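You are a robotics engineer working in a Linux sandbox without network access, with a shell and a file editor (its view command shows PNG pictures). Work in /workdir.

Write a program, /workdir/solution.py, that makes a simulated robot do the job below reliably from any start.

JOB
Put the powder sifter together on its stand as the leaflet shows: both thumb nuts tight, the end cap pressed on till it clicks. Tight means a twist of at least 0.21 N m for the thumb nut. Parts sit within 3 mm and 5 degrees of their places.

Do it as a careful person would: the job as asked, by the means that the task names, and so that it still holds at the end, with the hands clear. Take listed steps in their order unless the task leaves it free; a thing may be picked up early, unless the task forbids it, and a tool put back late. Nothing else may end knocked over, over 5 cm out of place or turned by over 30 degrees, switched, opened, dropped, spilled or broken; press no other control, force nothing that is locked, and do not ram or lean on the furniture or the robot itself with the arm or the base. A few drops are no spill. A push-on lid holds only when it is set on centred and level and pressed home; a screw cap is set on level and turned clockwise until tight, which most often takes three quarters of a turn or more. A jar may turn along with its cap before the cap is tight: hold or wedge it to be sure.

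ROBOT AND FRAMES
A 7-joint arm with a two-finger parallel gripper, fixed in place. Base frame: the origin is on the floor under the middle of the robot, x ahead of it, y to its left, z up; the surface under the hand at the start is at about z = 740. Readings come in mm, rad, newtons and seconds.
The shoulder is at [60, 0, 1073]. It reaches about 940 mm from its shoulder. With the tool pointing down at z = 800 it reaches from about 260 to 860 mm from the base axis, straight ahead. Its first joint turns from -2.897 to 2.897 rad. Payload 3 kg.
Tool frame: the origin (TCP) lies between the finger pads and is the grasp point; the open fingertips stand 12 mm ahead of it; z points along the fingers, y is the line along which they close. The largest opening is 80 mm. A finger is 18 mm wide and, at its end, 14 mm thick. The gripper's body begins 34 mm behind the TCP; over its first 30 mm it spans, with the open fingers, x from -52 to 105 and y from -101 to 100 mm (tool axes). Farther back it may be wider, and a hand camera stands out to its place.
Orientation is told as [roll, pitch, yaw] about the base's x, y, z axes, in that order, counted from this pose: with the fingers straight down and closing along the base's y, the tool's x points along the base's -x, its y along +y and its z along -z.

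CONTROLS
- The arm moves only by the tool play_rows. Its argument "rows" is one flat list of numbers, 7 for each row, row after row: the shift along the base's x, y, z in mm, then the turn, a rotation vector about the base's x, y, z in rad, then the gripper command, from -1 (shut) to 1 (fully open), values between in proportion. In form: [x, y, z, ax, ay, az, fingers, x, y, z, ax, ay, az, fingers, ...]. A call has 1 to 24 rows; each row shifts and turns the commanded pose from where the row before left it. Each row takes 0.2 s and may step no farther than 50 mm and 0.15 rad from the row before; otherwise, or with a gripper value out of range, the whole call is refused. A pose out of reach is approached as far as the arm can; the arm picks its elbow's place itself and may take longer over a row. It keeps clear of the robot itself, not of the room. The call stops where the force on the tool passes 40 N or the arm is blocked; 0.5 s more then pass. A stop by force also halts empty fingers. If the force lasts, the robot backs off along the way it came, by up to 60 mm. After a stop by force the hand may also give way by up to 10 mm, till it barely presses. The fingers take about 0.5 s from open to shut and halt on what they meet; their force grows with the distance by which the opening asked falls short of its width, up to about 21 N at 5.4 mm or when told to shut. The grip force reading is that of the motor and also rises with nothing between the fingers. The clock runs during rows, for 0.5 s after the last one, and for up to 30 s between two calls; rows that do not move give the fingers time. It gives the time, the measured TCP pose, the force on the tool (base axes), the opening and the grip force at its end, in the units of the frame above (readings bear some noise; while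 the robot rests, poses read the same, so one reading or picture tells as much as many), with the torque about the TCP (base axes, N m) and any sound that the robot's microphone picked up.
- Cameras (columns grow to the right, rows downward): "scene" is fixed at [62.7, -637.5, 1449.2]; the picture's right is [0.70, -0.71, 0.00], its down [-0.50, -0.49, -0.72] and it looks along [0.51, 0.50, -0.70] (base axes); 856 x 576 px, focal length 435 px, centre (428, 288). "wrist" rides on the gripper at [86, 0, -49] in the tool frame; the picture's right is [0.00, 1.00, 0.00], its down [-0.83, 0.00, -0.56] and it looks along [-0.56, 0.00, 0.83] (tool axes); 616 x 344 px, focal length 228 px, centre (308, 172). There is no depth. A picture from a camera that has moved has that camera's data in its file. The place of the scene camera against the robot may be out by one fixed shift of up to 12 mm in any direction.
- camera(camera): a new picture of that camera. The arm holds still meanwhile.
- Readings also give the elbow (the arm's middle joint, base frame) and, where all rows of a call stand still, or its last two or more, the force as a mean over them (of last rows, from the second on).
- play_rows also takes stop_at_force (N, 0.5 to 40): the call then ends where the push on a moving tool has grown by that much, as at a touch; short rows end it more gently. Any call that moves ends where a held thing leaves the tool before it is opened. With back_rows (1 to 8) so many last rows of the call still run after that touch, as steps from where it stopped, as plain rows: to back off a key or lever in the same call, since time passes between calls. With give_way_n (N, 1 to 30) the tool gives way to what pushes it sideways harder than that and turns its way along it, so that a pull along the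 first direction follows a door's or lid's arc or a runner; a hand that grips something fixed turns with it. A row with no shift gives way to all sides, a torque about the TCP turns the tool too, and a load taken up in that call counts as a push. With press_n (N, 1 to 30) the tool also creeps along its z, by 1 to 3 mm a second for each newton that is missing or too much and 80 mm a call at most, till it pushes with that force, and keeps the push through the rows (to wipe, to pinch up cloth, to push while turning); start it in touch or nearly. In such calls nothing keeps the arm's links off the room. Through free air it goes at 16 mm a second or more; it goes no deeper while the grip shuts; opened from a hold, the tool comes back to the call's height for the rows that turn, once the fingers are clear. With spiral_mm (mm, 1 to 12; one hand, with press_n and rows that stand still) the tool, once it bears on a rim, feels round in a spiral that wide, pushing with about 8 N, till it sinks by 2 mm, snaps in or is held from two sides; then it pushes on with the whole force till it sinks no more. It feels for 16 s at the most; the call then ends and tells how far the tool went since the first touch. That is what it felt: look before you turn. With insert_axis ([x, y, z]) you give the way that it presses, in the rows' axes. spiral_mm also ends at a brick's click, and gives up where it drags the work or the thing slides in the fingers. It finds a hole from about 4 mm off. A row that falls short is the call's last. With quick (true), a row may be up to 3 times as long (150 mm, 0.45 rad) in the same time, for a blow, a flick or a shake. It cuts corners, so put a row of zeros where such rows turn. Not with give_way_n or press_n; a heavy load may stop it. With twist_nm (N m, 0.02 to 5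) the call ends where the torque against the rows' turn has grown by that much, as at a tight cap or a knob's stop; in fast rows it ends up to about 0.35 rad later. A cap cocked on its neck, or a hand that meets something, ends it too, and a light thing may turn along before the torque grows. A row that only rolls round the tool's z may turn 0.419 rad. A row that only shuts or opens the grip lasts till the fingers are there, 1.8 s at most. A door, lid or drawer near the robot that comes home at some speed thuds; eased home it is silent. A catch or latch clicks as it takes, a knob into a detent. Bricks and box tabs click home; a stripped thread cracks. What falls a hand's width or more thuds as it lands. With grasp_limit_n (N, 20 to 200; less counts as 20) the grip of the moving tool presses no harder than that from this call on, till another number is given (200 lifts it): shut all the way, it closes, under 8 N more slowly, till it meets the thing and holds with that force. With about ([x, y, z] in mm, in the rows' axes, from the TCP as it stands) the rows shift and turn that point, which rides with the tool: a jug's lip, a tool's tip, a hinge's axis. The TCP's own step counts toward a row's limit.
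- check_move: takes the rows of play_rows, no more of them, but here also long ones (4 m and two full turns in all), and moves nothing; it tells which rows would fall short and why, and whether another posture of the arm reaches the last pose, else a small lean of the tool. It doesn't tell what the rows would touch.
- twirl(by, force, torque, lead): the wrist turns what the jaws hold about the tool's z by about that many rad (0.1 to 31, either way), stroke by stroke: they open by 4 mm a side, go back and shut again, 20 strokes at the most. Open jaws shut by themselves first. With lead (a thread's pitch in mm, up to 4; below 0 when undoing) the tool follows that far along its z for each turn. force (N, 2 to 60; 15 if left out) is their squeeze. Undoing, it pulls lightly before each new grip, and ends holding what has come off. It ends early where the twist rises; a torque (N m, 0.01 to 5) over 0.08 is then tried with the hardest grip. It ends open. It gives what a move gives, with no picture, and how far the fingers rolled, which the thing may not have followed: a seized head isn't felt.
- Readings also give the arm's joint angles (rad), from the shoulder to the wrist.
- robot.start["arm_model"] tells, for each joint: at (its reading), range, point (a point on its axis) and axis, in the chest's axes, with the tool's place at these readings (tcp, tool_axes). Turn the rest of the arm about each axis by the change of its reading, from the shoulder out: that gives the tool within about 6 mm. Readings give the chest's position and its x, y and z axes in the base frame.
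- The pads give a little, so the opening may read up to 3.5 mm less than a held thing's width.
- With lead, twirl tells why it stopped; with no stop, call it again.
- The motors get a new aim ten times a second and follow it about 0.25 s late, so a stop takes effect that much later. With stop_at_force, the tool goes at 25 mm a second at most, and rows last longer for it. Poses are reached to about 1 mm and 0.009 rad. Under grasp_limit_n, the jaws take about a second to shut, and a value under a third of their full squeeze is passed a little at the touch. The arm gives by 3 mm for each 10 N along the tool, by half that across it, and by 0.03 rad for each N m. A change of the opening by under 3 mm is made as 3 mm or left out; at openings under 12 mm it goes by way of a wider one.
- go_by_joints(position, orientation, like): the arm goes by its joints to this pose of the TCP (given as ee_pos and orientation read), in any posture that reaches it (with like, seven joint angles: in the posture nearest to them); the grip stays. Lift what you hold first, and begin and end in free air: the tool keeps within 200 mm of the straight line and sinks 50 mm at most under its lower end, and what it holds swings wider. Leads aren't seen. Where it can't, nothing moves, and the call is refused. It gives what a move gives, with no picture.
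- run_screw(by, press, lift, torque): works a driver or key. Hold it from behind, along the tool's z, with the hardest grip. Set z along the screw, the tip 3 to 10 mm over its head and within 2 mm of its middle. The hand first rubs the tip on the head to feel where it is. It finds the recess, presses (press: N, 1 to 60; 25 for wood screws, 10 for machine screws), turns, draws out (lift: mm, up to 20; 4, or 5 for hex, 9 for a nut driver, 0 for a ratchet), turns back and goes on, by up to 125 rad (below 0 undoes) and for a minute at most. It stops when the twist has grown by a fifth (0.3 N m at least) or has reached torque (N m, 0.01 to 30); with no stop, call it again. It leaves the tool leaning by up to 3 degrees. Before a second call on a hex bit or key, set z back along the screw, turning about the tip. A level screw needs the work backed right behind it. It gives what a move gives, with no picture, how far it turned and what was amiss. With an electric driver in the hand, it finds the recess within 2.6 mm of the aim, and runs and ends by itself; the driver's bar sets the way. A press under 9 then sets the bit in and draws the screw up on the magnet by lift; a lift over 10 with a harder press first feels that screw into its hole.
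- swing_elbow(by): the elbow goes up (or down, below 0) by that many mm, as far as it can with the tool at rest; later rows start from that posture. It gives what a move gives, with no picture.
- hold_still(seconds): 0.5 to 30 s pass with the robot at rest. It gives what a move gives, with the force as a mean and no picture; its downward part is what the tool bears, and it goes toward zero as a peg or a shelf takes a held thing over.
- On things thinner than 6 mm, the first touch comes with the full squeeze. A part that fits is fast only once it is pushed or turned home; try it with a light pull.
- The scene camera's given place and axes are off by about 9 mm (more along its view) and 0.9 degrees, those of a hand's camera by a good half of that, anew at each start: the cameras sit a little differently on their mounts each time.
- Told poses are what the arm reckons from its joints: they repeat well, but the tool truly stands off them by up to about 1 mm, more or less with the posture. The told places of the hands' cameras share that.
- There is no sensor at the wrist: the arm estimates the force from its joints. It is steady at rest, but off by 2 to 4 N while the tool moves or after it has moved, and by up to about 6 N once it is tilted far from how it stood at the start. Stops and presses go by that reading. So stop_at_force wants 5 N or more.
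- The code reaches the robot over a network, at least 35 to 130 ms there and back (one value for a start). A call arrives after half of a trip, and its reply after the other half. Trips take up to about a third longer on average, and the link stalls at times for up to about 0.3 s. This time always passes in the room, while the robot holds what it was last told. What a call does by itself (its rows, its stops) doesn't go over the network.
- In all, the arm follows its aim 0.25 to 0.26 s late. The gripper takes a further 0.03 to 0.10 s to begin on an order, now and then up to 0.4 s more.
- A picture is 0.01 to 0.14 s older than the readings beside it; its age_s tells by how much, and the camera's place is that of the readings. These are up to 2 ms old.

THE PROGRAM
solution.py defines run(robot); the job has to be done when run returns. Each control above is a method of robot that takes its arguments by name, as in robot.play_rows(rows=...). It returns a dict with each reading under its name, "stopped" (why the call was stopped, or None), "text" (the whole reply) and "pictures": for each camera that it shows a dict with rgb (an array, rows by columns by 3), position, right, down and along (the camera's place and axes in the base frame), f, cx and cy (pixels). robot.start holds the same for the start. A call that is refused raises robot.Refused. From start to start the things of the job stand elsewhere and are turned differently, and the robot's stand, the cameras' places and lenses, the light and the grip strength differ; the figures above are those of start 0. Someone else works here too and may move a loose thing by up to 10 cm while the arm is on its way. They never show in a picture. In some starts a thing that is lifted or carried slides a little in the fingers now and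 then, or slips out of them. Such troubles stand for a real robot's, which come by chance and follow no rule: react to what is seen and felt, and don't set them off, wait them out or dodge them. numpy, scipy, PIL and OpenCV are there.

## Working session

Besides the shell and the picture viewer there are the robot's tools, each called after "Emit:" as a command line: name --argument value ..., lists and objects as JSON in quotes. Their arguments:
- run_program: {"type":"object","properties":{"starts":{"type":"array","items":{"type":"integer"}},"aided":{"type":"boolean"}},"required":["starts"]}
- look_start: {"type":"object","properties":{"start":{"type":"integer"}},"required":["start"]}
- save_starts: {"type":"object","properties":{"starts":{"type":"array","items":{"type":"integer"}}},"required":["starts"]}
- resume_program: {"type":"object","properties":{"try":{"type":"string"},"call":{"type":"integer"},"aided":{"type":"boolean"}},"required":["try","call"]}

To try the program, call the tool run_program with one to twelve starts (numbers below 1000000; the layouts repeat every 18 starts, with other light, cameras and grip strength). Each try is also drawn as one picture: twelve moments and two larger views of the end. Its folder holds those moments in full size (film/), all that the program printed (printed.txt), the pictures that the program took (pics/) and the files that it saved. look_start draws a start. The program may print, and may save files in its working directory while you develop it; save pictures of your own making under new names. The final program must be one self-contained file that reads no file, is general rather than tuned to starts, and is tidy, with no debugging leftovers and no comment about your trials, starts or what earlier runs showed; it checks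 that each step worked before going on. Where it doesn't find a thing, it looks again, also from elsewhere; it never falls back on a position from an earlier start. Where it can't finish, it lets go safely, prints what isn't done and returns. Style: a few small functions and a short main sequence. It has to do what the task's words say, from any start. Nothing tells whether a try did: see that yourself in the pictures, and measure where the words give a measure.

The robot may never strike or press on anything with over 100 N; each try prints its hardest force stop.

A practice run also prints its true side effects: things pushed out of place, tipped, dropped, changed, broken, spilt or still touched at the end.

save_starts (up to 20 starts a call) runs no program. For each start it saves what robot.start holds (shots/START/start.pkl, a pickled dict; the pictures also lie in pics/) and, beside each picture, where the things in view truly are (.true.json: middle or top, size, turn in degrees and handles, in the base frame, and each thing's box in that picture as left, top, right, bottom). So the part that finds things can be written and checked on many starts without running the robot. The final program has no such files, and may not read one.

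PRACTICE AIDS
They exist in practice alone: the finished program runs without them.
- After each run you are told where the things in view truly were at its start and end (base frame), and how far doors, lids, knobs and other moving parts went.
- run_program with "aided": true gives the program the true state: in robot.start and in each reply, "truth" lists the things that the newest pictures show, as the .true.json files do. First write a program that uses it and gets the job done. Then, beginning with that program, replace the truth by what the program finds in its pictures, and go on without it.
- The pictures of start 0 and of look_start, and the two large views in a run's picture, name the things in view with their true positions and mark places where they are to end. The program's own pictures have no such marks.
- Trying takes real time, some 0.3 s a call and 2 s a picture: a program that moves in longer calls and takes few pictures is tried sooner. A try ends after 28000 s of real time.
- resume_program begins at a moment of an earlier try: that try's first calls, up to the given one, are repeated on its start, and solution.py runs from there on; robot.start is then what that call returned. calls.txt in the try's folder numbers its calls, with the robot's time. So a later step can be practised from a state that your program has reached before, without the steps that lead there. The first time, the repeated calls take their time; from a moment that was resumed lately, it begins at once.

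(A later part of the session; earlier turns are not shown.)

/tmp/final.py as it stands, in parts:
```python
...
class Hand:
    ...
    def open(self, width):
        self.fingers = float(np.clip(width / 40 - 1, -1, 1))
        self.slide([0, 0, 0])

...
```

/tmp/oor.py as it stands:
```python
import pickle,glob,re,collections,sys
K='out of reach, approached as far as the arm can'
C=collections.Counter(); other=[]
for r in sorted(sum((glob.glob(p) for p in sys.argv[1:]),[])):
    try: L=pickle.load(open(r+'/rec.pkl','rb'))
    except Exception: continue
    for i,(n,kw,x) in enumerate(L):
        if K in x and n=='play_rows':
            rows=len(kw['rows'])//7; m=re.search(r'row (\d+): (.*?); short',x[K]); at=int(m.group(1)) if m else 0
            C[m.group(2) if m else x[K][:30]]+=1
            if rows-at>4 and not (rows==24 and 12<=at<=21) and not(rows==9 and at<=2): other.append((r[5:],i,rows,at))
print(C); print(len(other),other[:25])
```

```bash
cd /workdir; tail -n2 runs/037_*/log.txt; python3 /tmp/oor.py 'runs/037_*'; wc -l dev/p*.py
```

```text
==> runs/037_start158/log.txt <==
 45   elbow 62.32 44.74 [1.648 0.637 -0.38 1.503 0.257 1.054 1.211] -0.14 None
done

==> runs/037_start162/log.txt <==
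 47   elbow 41.80 31.44 [-0.641 1.089 -0.389 0.916 0.374 1.192 1.21] -0.13 None
done

==> runs/037_start163/log.txt <==
 33   elbow -37.80 -27.48 [1.143 1.127 0.387 0.84 -0.368 1.229 -2.794] 0.12 None
done

==> runs/037_start165/log.txt <==
 50   elbow 54.03 33.94 [1.581 0.845 -0.265 1.335 0.241 0.993 1.227] -0.12 None
done

==> runs/037_start168/log.txt <==
 49   elbow 72.55 36.94 [0.834 0.883 -0.295 1.276 0.26 1.016 1.222] -0.13 None
done

==> runs/037_start169/log.txt <==
 34 survey 9 disc[396. 254.]0.99 bar[621. 448.]0.98 crank[474. 206.]0.98 hopper[181. 464.]0.95 cradle[359. 671.]0.91 cap[613. 217.]0.86 cup[262. 378.]0.84 paddle[572. 337.]0.73 nut[149. 754.]0.70 nut[521. 410.]0.48
done
Counter()
0 []
  277 dev/p1_vision.py
  264 dev/p2_parts.py
  204 dev/p3_hand.py
   80 dev/p4_calib.py
  801 dev/p5_job.py
   26 dev/plan_test.py
 1652 total
```

```bash
cd /workdir; cat dev/final.py; python3 dev/final.py; wc -l solution.py; python3 -c "import ast;ast.parse(open('solution.py').read())"; sed -n 1,420p solution.py
```

```text
"""Builds the final solution.py: the parts joined, with the notes taken out; reports names that are never used."""
import ast, glob, re, sys
src = ''.join(open(f).read() for f in sorted(glob.glob('/workdir/dev/p[0-9]_*.py')))
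lines = src.split('\n'); drop = {i for i, l in enumerate(lines) if l.endswith('# dev')}
def is_note(n): return isinstance(n, ast.Expr) and isinstance(n.value, ast.Call) and getattr(n.value.func, 'id', '') == 'note'
for n in ast.walk(ast.parse(src)):
    if is_note(n) or isinstance(n, ast.If) and not n.orelse and all(map(is_note, n.body)):
        drop |= set(range(n.lineno - 1, n.end_lineno))
        for c in ast.walk(n):
            if isinstance(c, ast.Attribute) and c.attr in ('slide', 'move', 'play', 'call', 'open', 'look', 'settle'): print('ACTION IN NOTE', n.lineno)
out = '\n'.join(l for i, l in enumerate(lines) if i not in drop)
tree = ast.parse(out); assert 'note(' not in out
loads = {n.id for n in ast.walk(tree) if isinstance(n, ast.Name) and isinstance(n.ctx, ast.Load)} | {n.attr for n in ast.walk(tree) if isinstance(n, ast.Attribute)}
for n in ast.walk(tree):
    if isinstance(n, ast.FunctionDef):
        used = {c.id for c in ast.walk(n) if isinstance(c, ast.Name) and isinstance(c.ctx, ast.Load)}
        made = {c.id for c in ast.walk(n) if isinstance(c, ast.Name) and isinstance(c.ctx, ast.Store)} | {a.arg for a in n.args.args}
        if made - used - {'_', 'self'}: print('unused in', n.name, made - used - {'_', 'self'})
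        if n.name not in loads and n.name not in ('run', '__init__'): print('never called', n.name)
for n in tree.body:
    for c in ast.walk(n) if isinstance(n, (ast.Assign, ast.Import, ast.ImportFrom)) else ():
        name = c.id if isinstance(c, ast.Name) and isinstance(c.ctx, ast.Store) else (c.asname or c.name) if isinstance(c, ast.alias) else None
        if name and name not in loads: print('unused global', name)
open(sys.argv[1] if len(sys.argv) > 1 else '/workdir/solution.py', 'w').write(out)
print(len(out.split('\n')), 'lines; longest', max(map(len, out.split('\n'))))
unused in drag {'cost'}
1588 lines; longest 135
1587 solution.py
"""Assembles the powder sifter on its stand.

Every part has a small edge model. The models are fitted to the hand camera's pictures to calibrate
that camera, to find a part on the table, to see how it sits in the fingers and to check its seat.
Lengths are in mm, angles in rad; a pose is a 4 x 4 matrix.
"""
from contextlib import suppress
from itertools import product
from types import SimpleNamespace

import cv2
import numpy as np
from scipy.ndimage import maximum_filter1d
from scipy.optimize import least_squares
from scipy.spatial import cKDTree
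from scipy.spatial.transform import Rotation

# ---------------------------------------------------------------- poses

UP = np.array([0.0, 0.0, 1.0])
inv = np.linalg.inv
norm = np.linalg.norm


def pose(at=(0, 0, 0), turn=(0, 0, 0)):
    T = np.eye(4)
    T[:3, :3] = Rotation.from_rotvec(np.array(turn, float)).as_matrix()
    T[:3, 3] = at
    return T


def level(x=0.0, y=0.0, z=0.0, yaw=0.0):
    return pose((x, y, z), (0, 0, yaw))


def carry(T, points):
    return np.asarray(points, float) @ T[:3, :3].T + T[:3, 3]


def turn_of(T):
    return Rotation.from_matrix(T[:3, :3]).as_rotvec()


def yaw_of(T):
    return np.arctan2(T[1, 0], T[0, 0])


def lean_of(T):
    return np.arccos(np.clip(T[2, 2], -1, 1))


def wrap(angle, period=2 * np.pi):
    return (angle + period / 2) % period - period / 2


# ---------------------------------------------------------------- edge models

class Shape:
    """The edges that can be seen on a thing, and the surfaces that may hide them."""

    def __init__(self, spacing=2.0):
        self.spacing = spacing
        self.points, self.tangents = np.zeros((0, 3)), np.zeros((0, 3))
        self.cones, self.flanks, self.boxes = [], [], []

    def count(self, length):
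        return max(2, int(round(length / self.spacing)))

    def add(self, points, tangents):
        self.points = np.vstack([self.points, points])
        self.tangents = np.vstack([self.tangents, np.broadcast_to(tangents, points.shape)])
        return self

    def segment(self, a, b):
        a, b = np.array(a, float), np.array(b, float)
        n = self.count(norm(b - a))
        return a + np.outer((np.arange(n) + 0.5) / n, b - a), np.tile((b - a) / norm(b - a), (n, 1))

    def line(self, *corners):
        for a, b in zip(corners, corners[1:]):
            self.add(*self.segment(a, b))
        return self

    def ring(self, r, z, x=0.0, arc=(0, 2 * np.pi)):
        n = max(12, self.count(r * (arc[1] - arc[0])))
        a = arc[0] + (arc[1] - arc[0]) * (np.arange(n) + 0.5) / n
        return self.add(np.c_[x + r * np.cos(a), r * np.sin(a), np.full(n, z)], np.c_[-np.sin(a), np.cos(a), 0 * a])

    def lathe(self, profile, rings=(), flanks=(), x=0.0):
        """A turned solid; rings and flanks number the corners and the sides of its profile that show."""
        sides = [(x, *a, *b) for a, b in zip(profile, profile[1:])]
        self.cones += sides
        self.flanks += [sides[i] for i in flanks]
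        for i in rings:
            self.ring(*profile[i], x)
        return self

    def box(self, low, high, edges=True):
        self.boxes.append((np.array(low, float), np.array(high, float)))
        (x0, y0, z0), (x1, y1, z1) = low, high
        corners = [(x0, y0), (x1, y0), (x1, y1), (x0, y1)] if edges else []
        for a, b in zip(corners, corners[1:] + corners[:1]):
            self.line((*b, z0), (*a, z0), (*a, z1), (*b, z1))
        return self

    def outline(self, eye):
        """Points and tangents of all edges as seen from eye, hidden ones included."""
        found = [(self.points, self.tangents)]
        for x, r0, z0, r1, z1 in self.flanks:
            cos = (r0 + (r1 - r0) / (z1 - z0) * (eye[2] - z0)) / max(np.hypot(eye[0] - x, eye[1]), 1e-6)
            for side in (-1, 1) if abs(cos) < 0.97 else ():
                a = np.arctan2(eye[1], eye[0] - x) + side * np.arccos(cos)
                ends = [(x + r * np.cos(a), r * np.sin(a), z) for r, z in ((r0 + 0.01, z0), (r1 + 0.01, z1))]
                found.append(self.segment(*ends))
        return np.vstack([f[0] for f in found]), np.vstack([f[1] for f in found])

    def cloud(self):
        """Points on the edges and all round the flanks."""
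        eyes = [(500 * np.cos(a), 500 * np.sin(a), 0) for a in np.arange(6) * np.pi / 6]
        points = np.vstack([self.outline(eye)[0] for eye in eyes])
        return points[np.unique(np.round(points / 4), axis=0, return_index=True)[1]]

    def hides(self, points, eye):
        """Which points this shape hides from eye."""
        far = norm(eye - points, axis=1)
        d = (eye - points) / far[:, None] + 1e-9
        hidden = np.zeros(len(points), bool)
        for low, high in self.boxes:
            t0, t1 = (low + 0.05 - points) / d, (high - 0.05 - points) / d
            leave = np.minimum(np.maximum(t0, t1).min(1), far)
            hidden |= (np.minimum(t0, t1).max(1) < leave) & (leave > 0.3)
        for x, r0, z0, r1, z1 in self.cones:
            p = points - (x, 0, z0)
            if z0 == z1:
                t = -p[:, 2] / d[:, 2]
                r = norm(p[:, :2] + t[:, None] * d[:, :2], axis=1)
                hidden |= (t > 0.3) & (t < far) & (r > min(r0, r1)) & (r < max(r0, r1))
                continue
            k = (r1 - r0) / (z1 - z0)
            r = r0 + k * p[:, 2]
            a = (d[:, :2] ** 2).sum(1) - (k * d[:, 2]) ** 2
            b = (p[:, :2] * d[:, :2]).sum(1) - r * k * d[:, 2]
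            square = b * b - a * ((p[:, :2] ** 2).sum(1) - r * r)
            for sign in (-1, 1):
                t = (-b + sign * np.sqrt(np.abs(square))) / a
                along = (p[:, 2] + t * d[:, 2]) / (z1 - z0)
                hidden |= (square > 0) & (t > 0.3) & (t < far) & (along > 0) & (along < 1)
        return hidden


# ---------------------------------------------------------------- pictures and model fitting

# Colours as ranges of log(red / green), log(blue / green) and log(brightness), each less the table's own.
COLOURS = {
    "table": ((-0.05, -0.07, -0.8), (0.03, 0.06, 0.6)),
    "red": ((0.6, -0.2, -1.2), (1.8, 0.3, 0.5)),
    "blue": ((-0.6, 0.45, -1.2), (-0.1, 1.1, 0.5)),
    "yellow": ((0.28, -1.6, -0.3), (0.55, -0.6, 0.8)),
    "wood": ((0.32, -0.35, -0.6), (0.52, -0.08, 0.6)),
    "brass": ((0.24, -0.7, -0.8), (0.5, -0.15, 0.7)),
    "beige": ((0.18, -0.08, -1.2), (0.3, 0.07, 0.7)),
    "grey": ((0.1, 0.14, -1.8), (0.2, 0.28, 0.9)),
    "black": ((0.04, 0.12, -3.0), (0.22, 0.4, -0.15)),
}


def sample(image, uv):
    """The image at the pixel places uv (..., 2), interpolated."""
    flat = (uv.reshape(-1, 2) - 0.5).astype(np.float32)
    grid = np.resize(flat, (len(flat) // 1000 + 1, 1000, 2)) if len(flat) else np.zeros((1, 1, 2), np.float32)
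    values = cv2.remap(image, grid, None, cv2.INTER_LINEAR)
    return values.reshape(-1, *image.shape[2:])[:len(flat)].reshape(uv.shape[:-1] + image.shape[2:])


class View:
    """A picture, the camera's pose, and the things (shape, pose) that may stand in the way."""

    def __init__(self, picture):
        self.rgb = np.asarray(picture["rgb"])
        self.f, self.centre = picture["f"], np.array([picture["cx"], picture["cy"]])
        axes = Rotation.from_matrix(np.c_[picture["right"], picture["down"], picture["along"]])
        self.camera, self.screens = pose(picture["position"], axes.as_rotvec()), []
        gain = 125 / max(np.percentile(self.rgb, 60), 20)
        self.smooth = cv2.GaussianBlur(self.rgb.astype(np.float32) * np.float32(gain), (0, 0), 0.6)
        gx, gy = (cv2.Sobel(self.smooth, -1, *d, scale=1 / 8) for d in ((1, 0), (0, 1)))
        xx, yy, xy = (gx * gx).sum(2), (gy * gy).sum(2), (gx * gy).sum(2)
        self.grain = np.dstack([xx - yy, 2 * xy]) / (xx + yy + 40)[..., None]
        logs = np.log(cv2.GaussianBlur(self.rgb.astype(np.float32), (0, 0), 0.6) + 6)
        tint = np.dstack([logs[..., 0] - logs[..., 1], logs[..., 2] - logs[..., 1], logs.mean(2)])
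        green = (tint[..., 0] < -0.07) & (tint[..., 1] < -0.1) & (tint[..., 0] > -0.4)
        self.tint = tint - np.median(tint[green] if green.any() else tint.reshape(-1, 3), axis=0)

    def colour(self, name):
        """How well each pixel has that colour, from 0 to 1."""
        low, high = np.array(COLOURS[name], np.float32)
        off = np.maximum(np.maximum(low - self.tint, self.tint - high), 0) / np.array([0.04, 0.05, 0.15], np.float32)
        return np.exp(-0.5 * (off ** 2).sum(2))

    def pixels(self, points):
        """Pixel places of points given in the camera's own frame."""
        return self.centre + self.f * points[..., :2] / np.maximum(points[..., 2:], 1.0)

    def inside(self, uv, margin=3):
        return np.all((uv > margin) & (uv < np.array(self.rgb.shape[1::-1]) - margin), axis=-1)

    def clear(self, points, own=None):
        """Which points (base frame) are in the picture and not behind a screen other than their own shape."""
        seen = self.inside(self.pixels(carry(inv(self.camera), points)))
        for shape, T in self.screens:
            if shape is not own:
                seen[seen] = ~shape.hides(carry(inv(T), points[seen]), carry(inv(T), self.camera[:3, 3]))
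        return seen

    def edges(self, shape, T):
        """The edge points of a shape at pose T that should show, with their normals in the picture."""
        local = inv(self.camera) @ T
        eye = inv(local)[:3, 3]
        points, tangents = shape.outline(eye)
        along = self.pixels(carry(local, points + 0.1 * tangents)) - self.pixels(carry(local, points))
        length = norm(along, axis=1)
        keep = self.clear(carry(T, points), shape) & ~shape.hides(points, eye)
        keep &= length > 0.025 * self.f / norm(points - eye, axis=1)
        return points[keep], along[keep][:, ::-1] * (1, -1) / length[keep, None]

    def match(self, uv, normals, reach):
        """Offset (px) along each normal to the likeliest edge of the picture, and that edge's strength (0 to 1)."""
        steps = np.arange(-np.ceil(reach * 3) - 3, np.ceil(reach * 3) + 3.5) / 2
        line = uv[:, None] + steps[:, None] * normals[:, None]
        aside = (normals[:, ::-1] * (1, -1))[:, None]
        profile = sum(sample(self.smooth, line + k * aside) for k in (-1, 0, 1)) / 3
        slope = norm(profile[:, 2:] - profile[:, :-2], axis=2)
        before, peak, after = slope[:, :-2], slope[:, 1:-1], slope[:, 2:]
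        offset = steps[2:-2] + 0.25 * (before - after) / np.minimum(before - 2 * peak + after, -1e-6)
        strength = ((peak >= before) & (peak > after)) * peak ** 2 / (peak ** 2 + 50)
        best = np.arange(len(uv)), np.argmax(strength * np.exp(-0.5 * (steps[2:-2] / reach) ** 2), axis=1)
        return np.where(strength[best] > 0, offset[best], 9.0), strength[best]


def refine(scene, x, spread, reaches=(3, 2, 1.5, 1, 1, 1), prior=None):
    """Fits the numbers x, known to within spread, so that the edges of scene(x) fall on the pictures' edges.

    scene(x) lists (view, shape, pose). Returns x and the share of the edges that was found.
    """
    x, spread = np.array(x, float), np.array(spread, float)
    prior = x.copy() if prior is None else prior
    for reach in reaches:
        items = scene(x)
        nudged = [scene(x + step) for step in np.diag(spread * 1e-3)]
        hessian, pull, found = np.eye(len(x)), (prior - x) / spread, [np.zeros(0)]
        for i, (view, shape, T) in enumerate(items):
            points, normals = view.edges(shape, T)
            uv = view.pixels(carry(inv(view.camera) @ T, points))
            offset, strength = view.match(uv, normals, reach)
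            moved = [view.pixels(carry(inv(view.camera) @ other[i][2], points)) - uv for other in nudged]
            slopes = (np.array(moved) * normals).sum(2) * 1e3
            weight = 2 * strength / (1 + (offset / (0.6 * reach)) ** 2) ** 2
            hessian += (slopes * weight) @ slopes.T
            pull += slopes @ (weight * offset)
            found.append((np.abs(offset) < 0.8) & (strength > 0.25))
        x += spread * np.linalg.solve(hessian, pull)
    found = np.concatenate(found)
    return x, found.sum() / max(len(found), 30)


def likeness(views, shape, poses, blur):
    """How well the shape's edges run along the pictures' edges, for each of many like poses."""
    total, count = np.zeros(len(poses)), np.zeros(len(poses))
    for view in views:
        points, normals = view.edges(shape, poses[len(poses) // 2])
        thin = slice(None, None, len(points) // 150 + 1)
        points, normals = points[thin], normals[thin]
        local = inv(view.camera) @ poses
        uv = view.pixels(points @ local[:, :3, :3].transpose(0, 2, 1) + local[:, None, :3, 3])
        wanted = np.c_[normals[:, 0] ** 2 - normals[:, 1] ** 2, 2 * normals[:, 0] * normals[:, 1]]
        total += (sample(cv2.GaussianBlur(view.grain, (0, 0), blur), uv) * wanted).sum((1, 2))
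        count += np.maximum(view.inside(uv, 0).sum(1), 0.7 * len(points))
    return total / np.maximum(count, 30)


# ---------------------------------------------------------------- the parts (origin: middle of the underside)

TABLE_Z, BASE_TOP, POST_X, STUD_TOP = 740.0, 12.0, 80.0, 192.0


def stand_shape():
    shape = Shape(3.0).box((-99.5, -49.5, 0), (99.5, 49.5, 11.5))
    shape.lathe([(34.3, 12), (34.3, 18), (30.3, 18), (28.6, 15), (28.6, 12)], rings=(1, 2, 3))
    post = [(9.4, 12), (9.4, 105), (6.5, 105), (6.5, 164.4), (3.9, 164.4), (3.9, 191), (2.9, STUD_TOP), (0, STUD_TOP)]
    for x in (-POST_X, POST_X):
        shape.lathe(post, rings=(1, 3, 6), flanks=(0, 2, 4), x=x)
    return shape


def cradle_shape():
    shape = Shape().lathe([(37.4, 0), (47, 0), (47, 12), (37.7, 12), (36.7, 10.9), (36.7, 1)], rings=(0, 3, 4))
    for side in (-1, 1):
        shape.box((66 * side - 27, -11.7, 0.4), (66 * side + 27, 11.7, 11.6), edges=False).ring(7.4, 11.6, POST_X * side)
        for z, rounded in ((0, 0.4), (12, 11.6)):
            shape.ring(47, z, arc=np.pi / 2 * side + np.array([-1.31, 1.31]))
            shape.line(*[(x * side, y, rounded) for x, y in ((45.5, -11.7), (92.7, -11.7), (92.7, 11.7), (45.5, 11.7))])
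    return shape


def cup_shape():
    return Shape().lathe([(0, 0), (27.5, 0), (27.5, 60), (26.1, 60), (26.1, 2), (0, 2)], rings=(1, 2, 3), flanks=(1,))


def hopper_shape():
    profile = [(22.3, 0), (35.8, 15.6), (35.8, 29), (43.1, 29), (43.1, 72), (41, 72), (41, 32), (33.5, 32), (20, 0)]
    return Shape().lathe(profile, rings=(0, 1, 3, 4, 5), flanks=(0, 1, 3))


def disc_shape():
    profile = [(0, 0), (39, 0), (39, 5), (35, 5), (9, 5), (4, 5), (4, 36.6), (2.6, 38), (0, 38)]
    return Shape(1.5).lathe(profile, rings=(1, 2, 3, 4, 7), flanks=(5,))


def paddle_shape():
    shape = Shape(1.2).lathe([(8, 0), (8, 38.5), (5.1, 38.5), (5.1, 51.6), (0, 51.6)], rings=(0, 1, 3), flanks=(0, 2))
    shape.box((-36.9, -1.5, 1), (36.9, 1.5, 12.8)).box((-3.4, -3.4, 51.6), (3.4, 3.4, 63.7))
    return shape.lathe([(3, 63.7), (3, 71), (2, 72), (0, 72)], rings=(2,), flanks=(0,))


def bar_shape():
    shape = Shape(0.8).ring(4.6, 11.8, -POST_X).ring(4.6, 11.8, POST_X).ring(5.7, 11.8)
    shape.spacing = 3.0
    return shape.box((-93, -12, 0), (93, 12, 11.8))


def nut_shape():
    profile = [(8.5, 0), (8.5, 6.1), (14.4, 6.1), (13.6, 15.8), (8.7, 16), (7.4, 16), (4.1, 16), (4.1, 0)]
    return Shape(1.0).lathe(profile, rings=(0, 2, 3, 4, 5, 6), flanks=(0, 2))


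def crank_shape():
    shape = Shape(1.2).box((-11, -10.9, 0), (53, 10.9, 11.6))
    shape.line(*[(x, y, 11.6) for x, y in ((4, 4), (-4, 4), (-4, -4), (4, -4), (4, 4))])
    return shape.lathe([(7, 12), (8, 14), (8, 36), (5.7, 39), (0, 39)], flanks=(1,), x=42)


def cap_shape():
    return Shape(0.8).lathe([(3.3, 7), (3.3, 0), (9.1, 0), (9.1, 13), (5, 14.5), (0, 15)], rings=(1, 2, 3), flanks=(2,))


def disk(r0, r1, z, x=0.0):
    """Points spread over a level annulus."""
    r, a = np.meshgrid(np.linspace(r0, r1, 3), np.arange(24) * np.pi / 12)
    return np.c_[x + (r * np.cos(a)).ravel(), (r * np.sin(a)).ravel(), np.full(r.size, z)]


def strip(x0, x1, y0, y1, z):
    """Points spread over a level rectangle."""
    x, y = np.meshgrid(np.linspace(x0, x1, 24), np.linspace(y0, y1, 3))
    return np.c_[x.ravel(), y.ravel(), np.full(x.size, z)]


def sides(length, gap, z=0.0, x=0.0):
    """Points along both sides of a part that lies along x."""
    return np.vstack([strip(x - length / 2, x + length / 2, side * gap, side * (gap + 4), z)[::2] for side in (-1, 1)])


def kind(name, shape, radius, height, period, key, *patches, foot=0.0):
    """period: the turn after which it looks the same (0: round); key: a point in its first colour patch."""
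    return SimpleNamespace(name=name, shape=shape, radius=radius, height=height, period=period,
                           cloud=shape.cloud(), key=np.array(key, float), patches=patches, foot=foot)


STAND = kind("stand", stand_shape(), 112, STUD_TOP, np.pi, (0, 42, 12),
             ("black", sides(190, 40, 12)), ("black", disk(2, 18, 12)), ("table", sides(200, 64)),
             ("table", np.vstack([sides(12, 30, x=x) for x in (-118, 118)])))
CUP = kind("catch cup", cup_shape(), 28, 60, 0, (0, 0, 60), ("grey", disk(6, 23, 60)), ("table", disk(33, 38, 60)))
CRADLE = kind("hopper cradle", cradle_shape(), 94, 12, np.pi, (56, 0, 12), ("red", disk(40, 44, 12)),
              ("red", strip(50, 90, -9, 9, 12)), ("red", strip(-90, -50, -9, 9, 12)), ("table", disk(5, 22, 0)))
HOPPER = kind("sifter hopper", hopper_shape(), 43, 72, 0, (38, 0, 72),
              ("beige", disk(30, 41, 72)), ("table", disk(48, 54, 72)))
DISC = kind("sieve disc", disc_shape(), 39, 38, 0, (0, 0, 5), ("grey", disk(12, 37, 5)), ("table", disk(45, 50, 2)))
PADDLE = kind("sifter paddle", paddle_shape(), 42, 72, np.pi, (0, 0, 20),
              ("blue", strip(-34, 34, 0, 0, 8)), ("blue", disk(0, 3, 22)), ("wood", sides(50, 20)), foot=12.0)
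BAR = kind("bridge bar", bar_shape(), 94, 12, np.pi, (12, 0, 12), ("red", strip(-90, -10, -8, 8, 12)),
           ("red", strip(10, 90, -8, 8, 12)), ("table", sides(170, 24, 4)))
NUT = kind("thumb nut", nut_shape(), 15, 16, 0, (6, 0, 16),
           ("brass", disk(5, 6.5, 16)), ("black", disk(10.5, 12.5, 16)), ("table", disk(20, 24, 12)))
CRANK = kind("sifter crank", crank_shape(), 54, 39, 2 * np.pi, (12, 0, 12),
             ("blue", strip(-9, 26, -8, 8, 12)), ("wood", disk(0, 4, 32, 42)), ("table", sides(56, 20, 4, 20)))
BLOCK = kind("peg block", Shape().box((-30, -30, -12), (30, 30, 0)).lathe([(4, 0), (4, 16)], flanks=(0,)), 43, 16,
             np.pi / 2, (0, 0, 0), ("wood", sides(50, 20)))
CAP = kind("end cap", cap_shape(), 9, 15, 0, (0, 0, 13), ("yellow", disk(1, 7, 13)), ("table", disk(14, 18, 10)))


# ---------------------------------------------------------------- finding parts

def grid(*axes):
    return np.stack(np.meshgrid(*axes, indexing="ij"), -1).reshape(-1, len(axes))


def span(half, step):
    return np.arange(-round(half / step), round(half / step) + 1) * step


def levels(places):
    """Level poses for rows of x, y, z, yaw."""
    poses = np.tile(np.eye(4), (len(places), 1, 1))
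    poses[:, :3, :3] = Rotation.from_rotvec(np.outer(places[:, 3], UP)).as_matrix()
    poses[:, :3, 3] = places[:, :3]
    return poses


def colour_match(view, part, poses):
    """How well the picture has the part's colours, for each pose."""
    local = (inv(view.camera) @ poses).astype(np.float32)
    score = np.ones(len(poses))
    for colour, points in part.patches:
        alive = np.flatnonzero(score > 0.05)
        spots = points.astype(np.float32) @ local[alive, :3, :3].transpose(0, 2, 1) + local[alive, None, :3, 3]
        uv = view.pixels(spots)
        inside = view.inside(uv)
        score[alive] *= (sample(view.colour(colour), uv) * inside).sum(1) / np.maximum(inside.sum(1), 0.5 * len(points))
    return score
```

```bash
cd /workdir; sed -n 420,830p solution.py
```

```text
def shows(view, part, T):
    """Whether one of the part's own colours is seen where it should be."""
    return any(sample(view.colour(colour), view.pixels(carry(inv(view.camera) @ T, points))).mean() > 0.1
               for colour, points in part.patches if colour != "table")


def candidates(view, part, around, reach, most):
    """Level poses near around (x, y, table height) at which the part's colours show, with their scores."""
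    step = np.clip(part.radius / 12, 2, 5)
    spots = grid(span(reach, step), span(reach, step), [part.foot + part.key[2]]) + around
    spots = spots[sample(view.colour(part.patches[0][0]), view.pixels(carry(inv(view.camera), spots))) > 0.4]
    yaws = np.arange(0, 2 * np.pi, 1.6 * step / part.radius) if part.period else [0.0]
    spots = spots[::len(spots) * len(yaws) // 150000 + 1]
    if not len(spots):
        return []
    poses = levels(np.c_[np.repeat(spots, len(yaws), 0), np.tile(yaws, len(spots))]) @ pose(-part.key)
    scores = np.concatenate([colour_match(view, part, chunk) for chunk in np.array_split(poses, len(poses) // 30000 + 1)])
    found = []
    while len(found) < most and scores.max() > 0.12:
        found.append((scores.max(), poses[scores.argmax()]))
        scores[norm(poses[:, :2, 3] - found[-1][1][:2, 3], axis=1) < min(1.5 * part.radius, 50)] = 0
    return found


def fit_level(views, part, T, reach=6.0, rise=0.3):
    """The level pose near T whose edges fit the pictures best, and the share of the edges that was found."""
    turn = 1.0 / part.radius if part.period else 0.0
    step = max(reach / 6, 0.5)
    yaws = span(reach, 1.5 * step) * turn if part.period else [0.0]
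    poses = T @ levels(grid(span(reach, step), span(reach, step), [0.0], yaws))
    T = poses[likeness(views, part.shape, poses, 1.0).argmax()]
    if part is BAR:
        poses = T @ levels(grid(span(5 * reach, 0.7), [0.0], [0.0], [0.0]))
        T = poses[likeness(views, part.shape, poses, 1.0).argmax()]
    x, share = refine(lambda x: [(view, part.shape, T @ level(*x)) for view in views],
                      np.zeros(4), (3, 3, rise, 3 * turn + 1e-6), (2, 1.5, 1, 1))
    return T @ level(*x), share


def fit_free(views, part, T, spread, reaches=(3, 2, 1.5, 1, 1)):
    """The same for any pose near T; spread tells how far it may be off, as 3 shifts and 3 turns."""
    x, share = refine(lambda x: [(view, part.shape, T @ pose(x[:3], x[3:])) for view in views], np.zeros(6), spread, reaches)
    return T @ pose(x[:3], x[3:]), share


def search(view, part, around, reach, most=4):
    """Where the picture shows the part standing on the table: (score, pose), best first."""
    found = []
    for colour, T in candidates(view, part, around, reach, most):
        T, share = fit_level([view], part, T)
        found.append((share * np.sqrt(min(colour, colour_match(view, part, T[None])[0])), T))
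    return sorted(found, key=lambda f: -f[0])


# How a part may come to rest after a fall: roll and pitch in degrees, and its height over the table.
RESTS = {
    CUP.name: [(roll, 0, 0) for roll in (0, 12, 78, 90, 102, 180)],
    CRADLE.name: [(0, 0, 0), (0, 8, 0), (8, 0, 0)],
    HOPPER.name: [(roll, 0, 0) for roll in (0, 25, 50, 65, 90, 180)],
    DISC.name: [(0, 0, 0), (12, 0, 0), (138, 0, 0)],
    PADDLE.name: [(0, 0, 0), (0, 0, PADDLE.foot), (90, 0, 0), (98, 0, 0)],
    BAR.name: [(0, 0, 0), (0, 6, 0), (90, 0, 0)],
    NUT.name: [(roll, 0, 0) for roll in (0, 46, 90, 180)],
    CRANK.name: [(0, 0, 0), (97, 0, 0), (-97, 0, 0), (0, 150, 0)],
    CAP.name: [(roll, 0, 0) for roll in (0, 90, 180)],
}
OPEN_ENDS = {CUP.name: CUP.height, CAP.name: 0}


def resting(part, T, height):
    """The pose, raised or lowered till the part's lowest point is at that height."""
    return pose((height - carry(T, part.cloud)[:, 2].min()) * UP) @ T


def hollowness(views, part, T):
    """How much darker the open end of the cup, or the bore of the cap, looks than the closed end."""
    def brightness(view, spots):
        return np.percentile(sample(view.tint, view.pixels(carry(inv(view.camera) @ T, spots)))[:, 2], 20)

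    total = 0.0
    for view, z in product(views, (0, part.height)):
        face = disk(0, 0.7 * part.radius, z)
        sight = view.camera[:3, 3] - carry(T, face[0])
        facing = max(np.sign(z - 1) * sight @ T[:3, 2] / norm(sight), 0) * view.clear(carry(T, face)).all()
        if part is CAP:
            darkness = brightness(view, disk(5, 7.5, z)) - brightness(view, disk(0, 3, z)) - 0.25
        else:
            darkness = 0.45 * abs(T[2, 2]) - 0.9 - brightness(view, face)
        total += facing * darkness * (1 if z == OPEN_ENDS[part.name] else -1)
    return total


def fit_fallen(views, part, around):
    """The pose of a part that lies any way up near around (x, y, table height), and the share of its edges found."""
    masks = [cv2.GaussianBlur(view.colour(part.patches[0][0]) + 1 - view.colour("table"), (0, 0), 1.5) / 2 for view in views]
    middle = part.cloud.mean(0)
    core = (middle + 0.93 * (part.cloud - middle))[::len(part.cloud) // 80 + 1]

    def filled(poses):
        local = [inv(view.camera) @ poses for view in views]
        return np.mean([sample(mask, view.pixels(core @ T[:, :3, :3].transpose(0, 2, 1) + T[:, None, :3, 3])).mean(1)
                        for view, mask, T in zip(views, masks, local)], axis=0)

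    def best_near(T, reach, step, blur):
        poses = levels(grid(span(reach, step), span(reach, step), [0], [0])) @ T
        scores = likeness(views, part.shape, poses, blur) + 0.5 * filled(poses)
        return scores.max(), poses[scores.argmax()]

    rough, fitted = [], []
    for roll, pitch, lift in RESTS[part.name]:
        for yaw in np.arange(0, 2 * np.pi, min(5 / part.radius, 0.26)) if part.period or roll % 180 else [0]:
            T = level(*around, yaw) @ pose(turn=np.radians((roll, pitch, 0))) @ pose(-middle)
            rough.append(best_near(resting(part, T, around[2] + lift), 15 + part.radius / 5, 2.5, 2.0))
    for _, T in sorted(rough, key=lambda f: -f[0])[:16]:
        T, share = fit_free(views, part, best_near(T, 3, 1, 1.0)[1], (2, 2, 2, 0.05, 0.05, 0.05))
        count = sum(len(view.edges(part.shape, T)[0]) for view in views)
        fitted.append(((share - 0.4) * count * filled(T[None])[0], T, share))
    _, T, share = max(fitted, key=lambda f: f[0])
    if part.name in OPEN_ENDS and hollowness(views, part, T) < 0:
        T = fit_free(views, part, T @ pose((0, 0, part.height), (np.pi, 0, 0)), (2, 2, 2, 0.02, 0.02, 0.02))[0]
    return T, share


# ---------------------------------------------------------------- the hand
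# The hand's frame sits at the TCP with z up the fingers, y along their closing line and the camera behind, at -x.

SHOULDER = np.array([60.0, 0.0, 1073.0])
PINCH = np.array([0.0, 0.0, -6.5])  # the point about which a flat part tips between the pads
CAMERA_AT = np.array([-86.0, 0.0, 49.0])
CAMERA_DIP = np.radians(56)
ELBOW_PLAY = 0.3  # how far the wrist may be swivelled round the tool, as the arm picks its elbow's place itself


class Trouble(Exception):
    """Something did not work out."""


def bearing(at):
    return np.arctan2(at[1] - SHOULDER[1], at[0] - SHOULDER[0])


def twist_of(T):
    """The hand's yaw, counted from straight out, within the turn that the last joint can make."""
    return wrap(yaw_of(T) - bearing(T[:3, 3]) - np.pi / 4) + np.pi / 4


def stretch_of(T):
    """Distance from the shoulder to the wrist; the arm is straight at 719."""
    out = T[:3, 3] + 207 * T[:3, 2] - SHOULDER
    along = out @ T[:3, 2]
    return np.hypot(along, np.sqrt(out @ out - along ** 2) - 88)


def arm_at(T):
    """With the elbow up: the wrist's place, its hinge, the way from it to the elbow, and how far the hinge is swivelled."""
    up, top = T[:3, 2], T[:3, 3] + 207 * T[:3, 2]
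    out, left, _ = level(yaw=bearing(top))[:3, :3].T
    reach, stretch = top - 88 * out - SHOULDER, np.clip(stretch_of(T), 225, 715)
    rise = min(np.arccos((stretch ** 2 + 47600) / (786 * stretch)) + 0.21 - np.arctan2(reach[2], reach @ out), 1.4)
    forearm = np.sin(rise) * UP - np.cos(rise) * out
    hinge = np.cross(forearm, up) / norm(np.cross(forearm, up))
    return top + 88 * np.cross(up, hinge), hinge, forearm, np.arctan2(hinge @ np.cross(forearm, left), hinge @ left)


def roll_of(T):
    """The hand's turn against the wrist's hinge."""
    hinge = arm_at(T)[1]
    return twist_of(T) + wrap(np.arctan2(hinge @ T[:3, 0], hinge @ T[:3, 1]) - twist_of(T))


def reachable(T):
    return all(-1.92 < t < 3.48 for t in (twist_of(T), roll_of(T))) and abs(arm_at(T)[3]) < 1.15 and 225 < stretch_of(T) < 708


def within_reach(T):
    """The pose, drawn towards or away from the robot if it is too far or too near."""
    out = np.r_[np.cos(bearing(T[:3, 3])), np.sin(bearing(T[:3, 3])), 0]
    for _ in range(100):
        if 230 < stretch_of(T) < 705:
            break
        T = pose(out * 3 * np.sign(500 - stretch_of(T))) @ T
    return T


def raised(T, by):
    return pose(by * UP) @ T


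def gaps(T, width, points):
    """How far the points and the table stay from the hand's fingertips, fingers, body, camera and neck, and from the wrist."""
    local = carry(inv(T), points)
    local[:, 1] = np.abs(local[:, 1])
    boxes = [((-10, width / 2, -12), (10, width / 2 + 15, 8)), ((-11, width / 2, 8), (11, width / 2 + 27, 34)),
             ((-26, -1, 34), (26, 102, 100)), ((-108, -1, 34), (53, 21, 100)), ((-48, -1, 100), (48, 100, 260))]
    found = []
    for (low, high), spare in zip(boxes, (8, 2, 2, 2, 2)):
        out = np.maximum(low - local, local - high)
        lowest = T[2, 3] - abs(T[2, 1]) * high[1] + np.minimum(T[2, :3] * low, T[2, :3] * high)[::2].sum()
        found.append((norm(np.maximum(out, 0), axis=1) + np.minimum(out.max(1), 0)).min(initial=lowest - TABLE_Z + spare))
    wrist, hinge, forearm, _ = arm_at(T)
    near = points[norm(points - wrist, axis=1) < 230]
    offset = np.vstack([carry(T @ level(yaw=swivel) @ inv(T), near) for swivel in (-ELBOW_PLAY, 0, ELBOW_PLAY)]) - wrist
    for way, first, last in ((hinge, -10, 85), (forearm, 0, 200)):
        offset -= np.outer(np.clip(offset @ way, first, last), way)
    return np.r_[found, norm(offset, axis=1).min(initial=155) - 56]


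def awkwardness(T, width, points):
    """A cost for holding the hand at T: it grows near the points and near the ends of the arm's range."""
    if not reachable(T):
        return np.inf
    short = np.maximum((7, 10, 16, 16, 16, 12) - gaps(T, width, points), 0)
    return (short ** 2).sum() + 3 * (twist_of(T) - 0.5) ** 2 + max(stretch_of(T) - 690, 0)


def looking_at(target, yaw, distance, dip=CAMERA_DIP):
    """The hand pose from which the camera looks at target, dip below the horizon."""
    T = level(yaw=yaw) @ pose(turn=(0, dip - CAMERA_DIP, 0))
    sight = np.array([np.cos(dip) * np.cos(yaw), np.cos(dip) * np.sin(yaw), -np.sin(dip)])
    return pose(target - distance * sight - T[:3, :3] @ CAMERA_AT) @ T


def underside(width):
    """Points on the underside of the fingers, the body and the camera."""
    return np.vstack([grid((-10, 10), (-width / 2 - 15, 0, width / 2 + 15), [-12]), grid([0], (-width / 2 - 27, width / 2 + 27), [8]),
                      grid((-26, 26), span(102, 17), [34]), grid(np.arange(-108, 54, 16), (-21, 21), [34]),
                      grid((-48, 48), span(100, 20), [100])])


def finger_shape(width):
    shape = Shape()
    for side in (-1, 1):
        for thick, half, z0, z1 in ((16, 10.5, -13.5, 12), (30, 12, 8, 40)):
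            y0, y1 = sorted((side * (width / 2 - 0.5), side * (width / 2 + thick)))
            shape.box((-half, y0, z0), (half, y1, z1), edges=False)
    return shape


class Hand:
    """Moves the gripper and takes pictures with its camera."""

    def __init__(self, robot):
        self.robot, self.reply = robot, robot.start
        self.fingers, self.sounds = 1.0, ""
        self.mount = inv(self.pose) @ View(robot.start["pictures"]["wrist"]).camera

    @property
    def pose(self):
        return pose(self.reply["ee_pos"], Rotation.from_euler("xyz", self.reply["orientation"]).as_rotvec())

    @property
    def width(self):
        return self.reply["gripper_width"]

    def call(self, name, **options):
        self.reply = getattr(self.robot, name)(**options)
        self.sounds += str(self.reply.get("heard", ""))
        return self.reply

    def play(self, steps, **options):
        """Plays rows of (shift, turn) as far as the arm reaches; returns why they were stopped, if they were."""
        for first in range(0, len(steps), 24):
            rows = [float(v) for step in steps[first:first + 24] for v in (*step, self.fingers)]
            if self.call("play_rows", rows=rows, **options)["stopped"] or "out of reach" in self.reply["text"]:
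                return self.reply["stopped"]
        return None

    def line(self, goals, stride):
        """Poses, a row apart, along straight lines through the goals; the wrist turns the way it can go."""
        def numbers(T):
            return np.r_[T[:3, 3], turn_of(level(yaw=-yaw_of(T)) @ T), twist_of(T)]

        way = [self.pose]
        for goal in goals:
            a, b = numbers(way[-1]), numbers(goal)
            swing = wrap(yaw_of(goal) - yaw_of(way[-1]) - (b[6] - a[6])) + b[6] - a[6]
            count = int(max(norm(b[:3] - a[:3]) / stride, (abs(swing) + norm(b[3:6] - a[3:6])) / 0.135)) + 1
            yaw = yaw_of(way[-1])
            for share in np.arange(1, count + 1) / count:
                c = a + share * (b - a)
                way.append(level(*c[:3], yaw + share * swing) @ pose(turn=c[3:6]))
        return way

    def move(self, *goals, stride=45.0, **options):
        way = self.line(goals, stride)
        return self.play([np.r_[b[:3, 3] - a[:3, 3], turn_of(b @ inv(a))] for a, b in zip(way, way[1:])], **options)

    def settle(self, goal, tries=5):
        """Moves to goal, and again while that may bring the hand closer."""
        for attempt in range(tries):
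            self.move(goal, stride=20)
            if (norm((self.pose - goal)[:2, 3]) < 0.42 + 0.08 * attempt
                    and norm(turn_of(inv(goal) @ self.pose)) < 0.007 + 0.001 * attempt):
                return
        if norm((self.pose - goal)[:3, 3]) > 4 or norm(turn_of(inv(goal) @ self.pose)) > 0.06:
            raise Trouble("the arm does not get where it should")

    def slide(self, distances, **options):
        """Straight up (or down, below 0) in steps of these lengths."""
        return self.play([np.r_[0, 0, distance, 0, 0, 0] for distance in distances], **options)

    def raise_elbow(self):
        """Brings the arm back into the upright plane through its shoulder, where arm_at() takes it to be."""
        aside = (self.reply["elbow"] - SHOULDER) @ level(yaw=bearing(arm_at(self.pose)[0]))[:3, 1]
        if abs(aside) > 35:
            self.call("swing_elbow", by=300)

    def unwind(self):
        """Goes high up and there, by the joints, into the arm's plain posture."""
        yaw = bearing(self.pose[:3, 3])
        self.move(within_reach(raised(self.pose, max(1050 - self.pose[2, 3], 0))), pose(SHOULDER) @ level(yaw=yaw) @ level(450, 0, 30))
        plain = [yaw, -0.25, 0, 2.25, 0, 1.15, 0]
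        self.call("go_by_joints", position=self.reply["ee_pos"], orientation=self.reply["orientation"], like=plain)

    def open(self, width):
        self.fingers = float(np.clip(width / 40 - 1, -1, 1))
        self.slide([0, 0, 0])

    def look(self, screens=()):
        view = View(self.robot.camera(camera="wrist")["pictures"]["wrist"])
        view.hand, view.camera = self.pose, self.pose @ self.mount
        view.screens = [(finger_shape(self.width), view.hand), *screens]
        return view


# ---------------------------------------------------------------- calibration on the stand

def sight_stand(view, guess):
    """Where a camera that is not yet calibrated sees the stand, or None."""
    for _, T in candidates(view, STAND, guess[:3, 3], 70, 1):
        T = T @ level(yaw=np.pi * (T[:3, 0] @ guess[:3, 0] < 0))
        sight = (T[:3, 3] - view.camera[:3, 3]) / (view.camera[2, 3] - T[2, 3])
        for wide, deep, step in ((12, 20, 2.0), (3, 5, 0.8)):
            places = grid(span(wide, step), span(wide, step), span(deep, 2 * step), span(wide / 160, step / 120))
            places[:, :2] -= np.outer(places[:, 2], T[:2, :2].T @ sight[:2])
            poses = T @ levels(places)
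            T = poses[likeness([view], STAND.shape, poses, 0.7 * step).argmax()]
        T, share = fit_free([view], STAND, T, (5, 5, 5, 0.02, 0.02, 0.02))
        if share > 0.45:
            return T
    return None


def solve_mount(sightings, guess):
    """How the camera sits off its told place, and the stand's pose, from (view, pose seen) pairs.

    The unknowns are 6 numbers for the camera, 4 for the stand and 6 for the small error of each hand pose.
    """
    marks = grid([-90, 90], [-40, 40], [10, 120])
    spread = np.r_[10, 10, 10, 0.015, 0.015, 0.015, 50, 50, 1.0, 0.2, np.tile(np.repeat([0.3, 0.0015], 3), len(sightings))]

    def seen(x):
        errors = x[10:].reshape(-1, 6)
        cameras = [view.hand @ pose(e[:3], e[3:]) @ inv(view.hand) @ view.camera @ pose(x[:3], x[3:6])
                   for (view, _), e in zip(sightings, errors)]
        return [(view, STAND.shape, view.camera @ inv(camera) @ guess @ level(*x[6:10]))
                for (view, _), camera in zip(sightings, cameras)]

    def misfit(x):
        apart = [carry(T, marks) - carry(sighted, marks) for (_, _, T), (_, sighted) in zip(seen(x), sightings)]
        return np.r_[np.ravel(apart), x / spread]

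    x = least_squares(misfit, 0 * spread, x_scale=spread, loss="soft_l1").x
    x, share = refine(seen, x, spread, (2, 1.5, 1, 1, 1), 0 * x)
    return pose(x[:3], x[3:6]), guess @ level(*x[6:10]), share


def find_stand(hand):
    """A rough pose of the stand, its x axis to the robot's right."""
    views = [View(picture) for picture in hand.robot.start["pictures"].values()]
    start = hand.pose[:3, 3]
    for swing in (0.0, -0.7, -1.4, 0.7, None):
        found = [f for view in views for f in candidates(view, STAND, (0, 0, TABLE_Z), 900, 1)]
        score, T = max(found, key=lambda f: f[0], default=(0, None))
        if score > 0.5:
            return T @ level(yaw=np.pi * (np.sin(yaw_of(T) - bearing(T[:3, 3])) > 0))
        if swing is not None:
            yaw = bearing(start) + swing
            hand.move(level(SHOULDER[0] + 430 * np.cos(yaw), 430 * np.sin(yaw), 1080, yaw))
            views = [hand.look()]
    raise Trouble("the stand is not to be seen")


def calibrate(hand, guess):
    """Looks at the stand from several sides, corrects the camera's mount and returns the stand's pose and the views."""
    out, sightings = yaw_of(guess) + np.pi / 2, []
    sides_seen = [(0, 290, 38), (-1.1, 300, 56), (0.5, 290, 85), (1.3, 300, 56), (2.8, 300, 56),
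                  (2.0, 330, 56), (0.7, 330, 45), (-0.5, 330, 70)]
    for swing, distance, dip in sides_seen:
        hand.move(within_reach(looking_at(guess[:3, 3] + 70 * UP, out + swing, distance, np.radians(dip))))
        view = hand.look()
        seen = sight_stand(view, guess)
        if seen is not None:
            sightings.append((view, seen))
        if len(sightings) >= 5:
            error, stand, share = solve_mount(sightings, guess)
            if share > 0.6:
                hand.mount = hand.mount @ error
                for view, _ in sightings:
                    view.camera = view.camera @ error
                return stand, [view for view, _ in sightings]
    raise Trouble("the hand camera could not be calibrated on the stand")


# ---------------------------------------------------------------- the leaflet's steps

def step(part, seat, entries, holds, on=None, x=0.0, proud=0.0):
    """One part's way from the table to its seat.

    seat, x: its place on the stand; entries: the heights above the seat at which it has to enter something;
```

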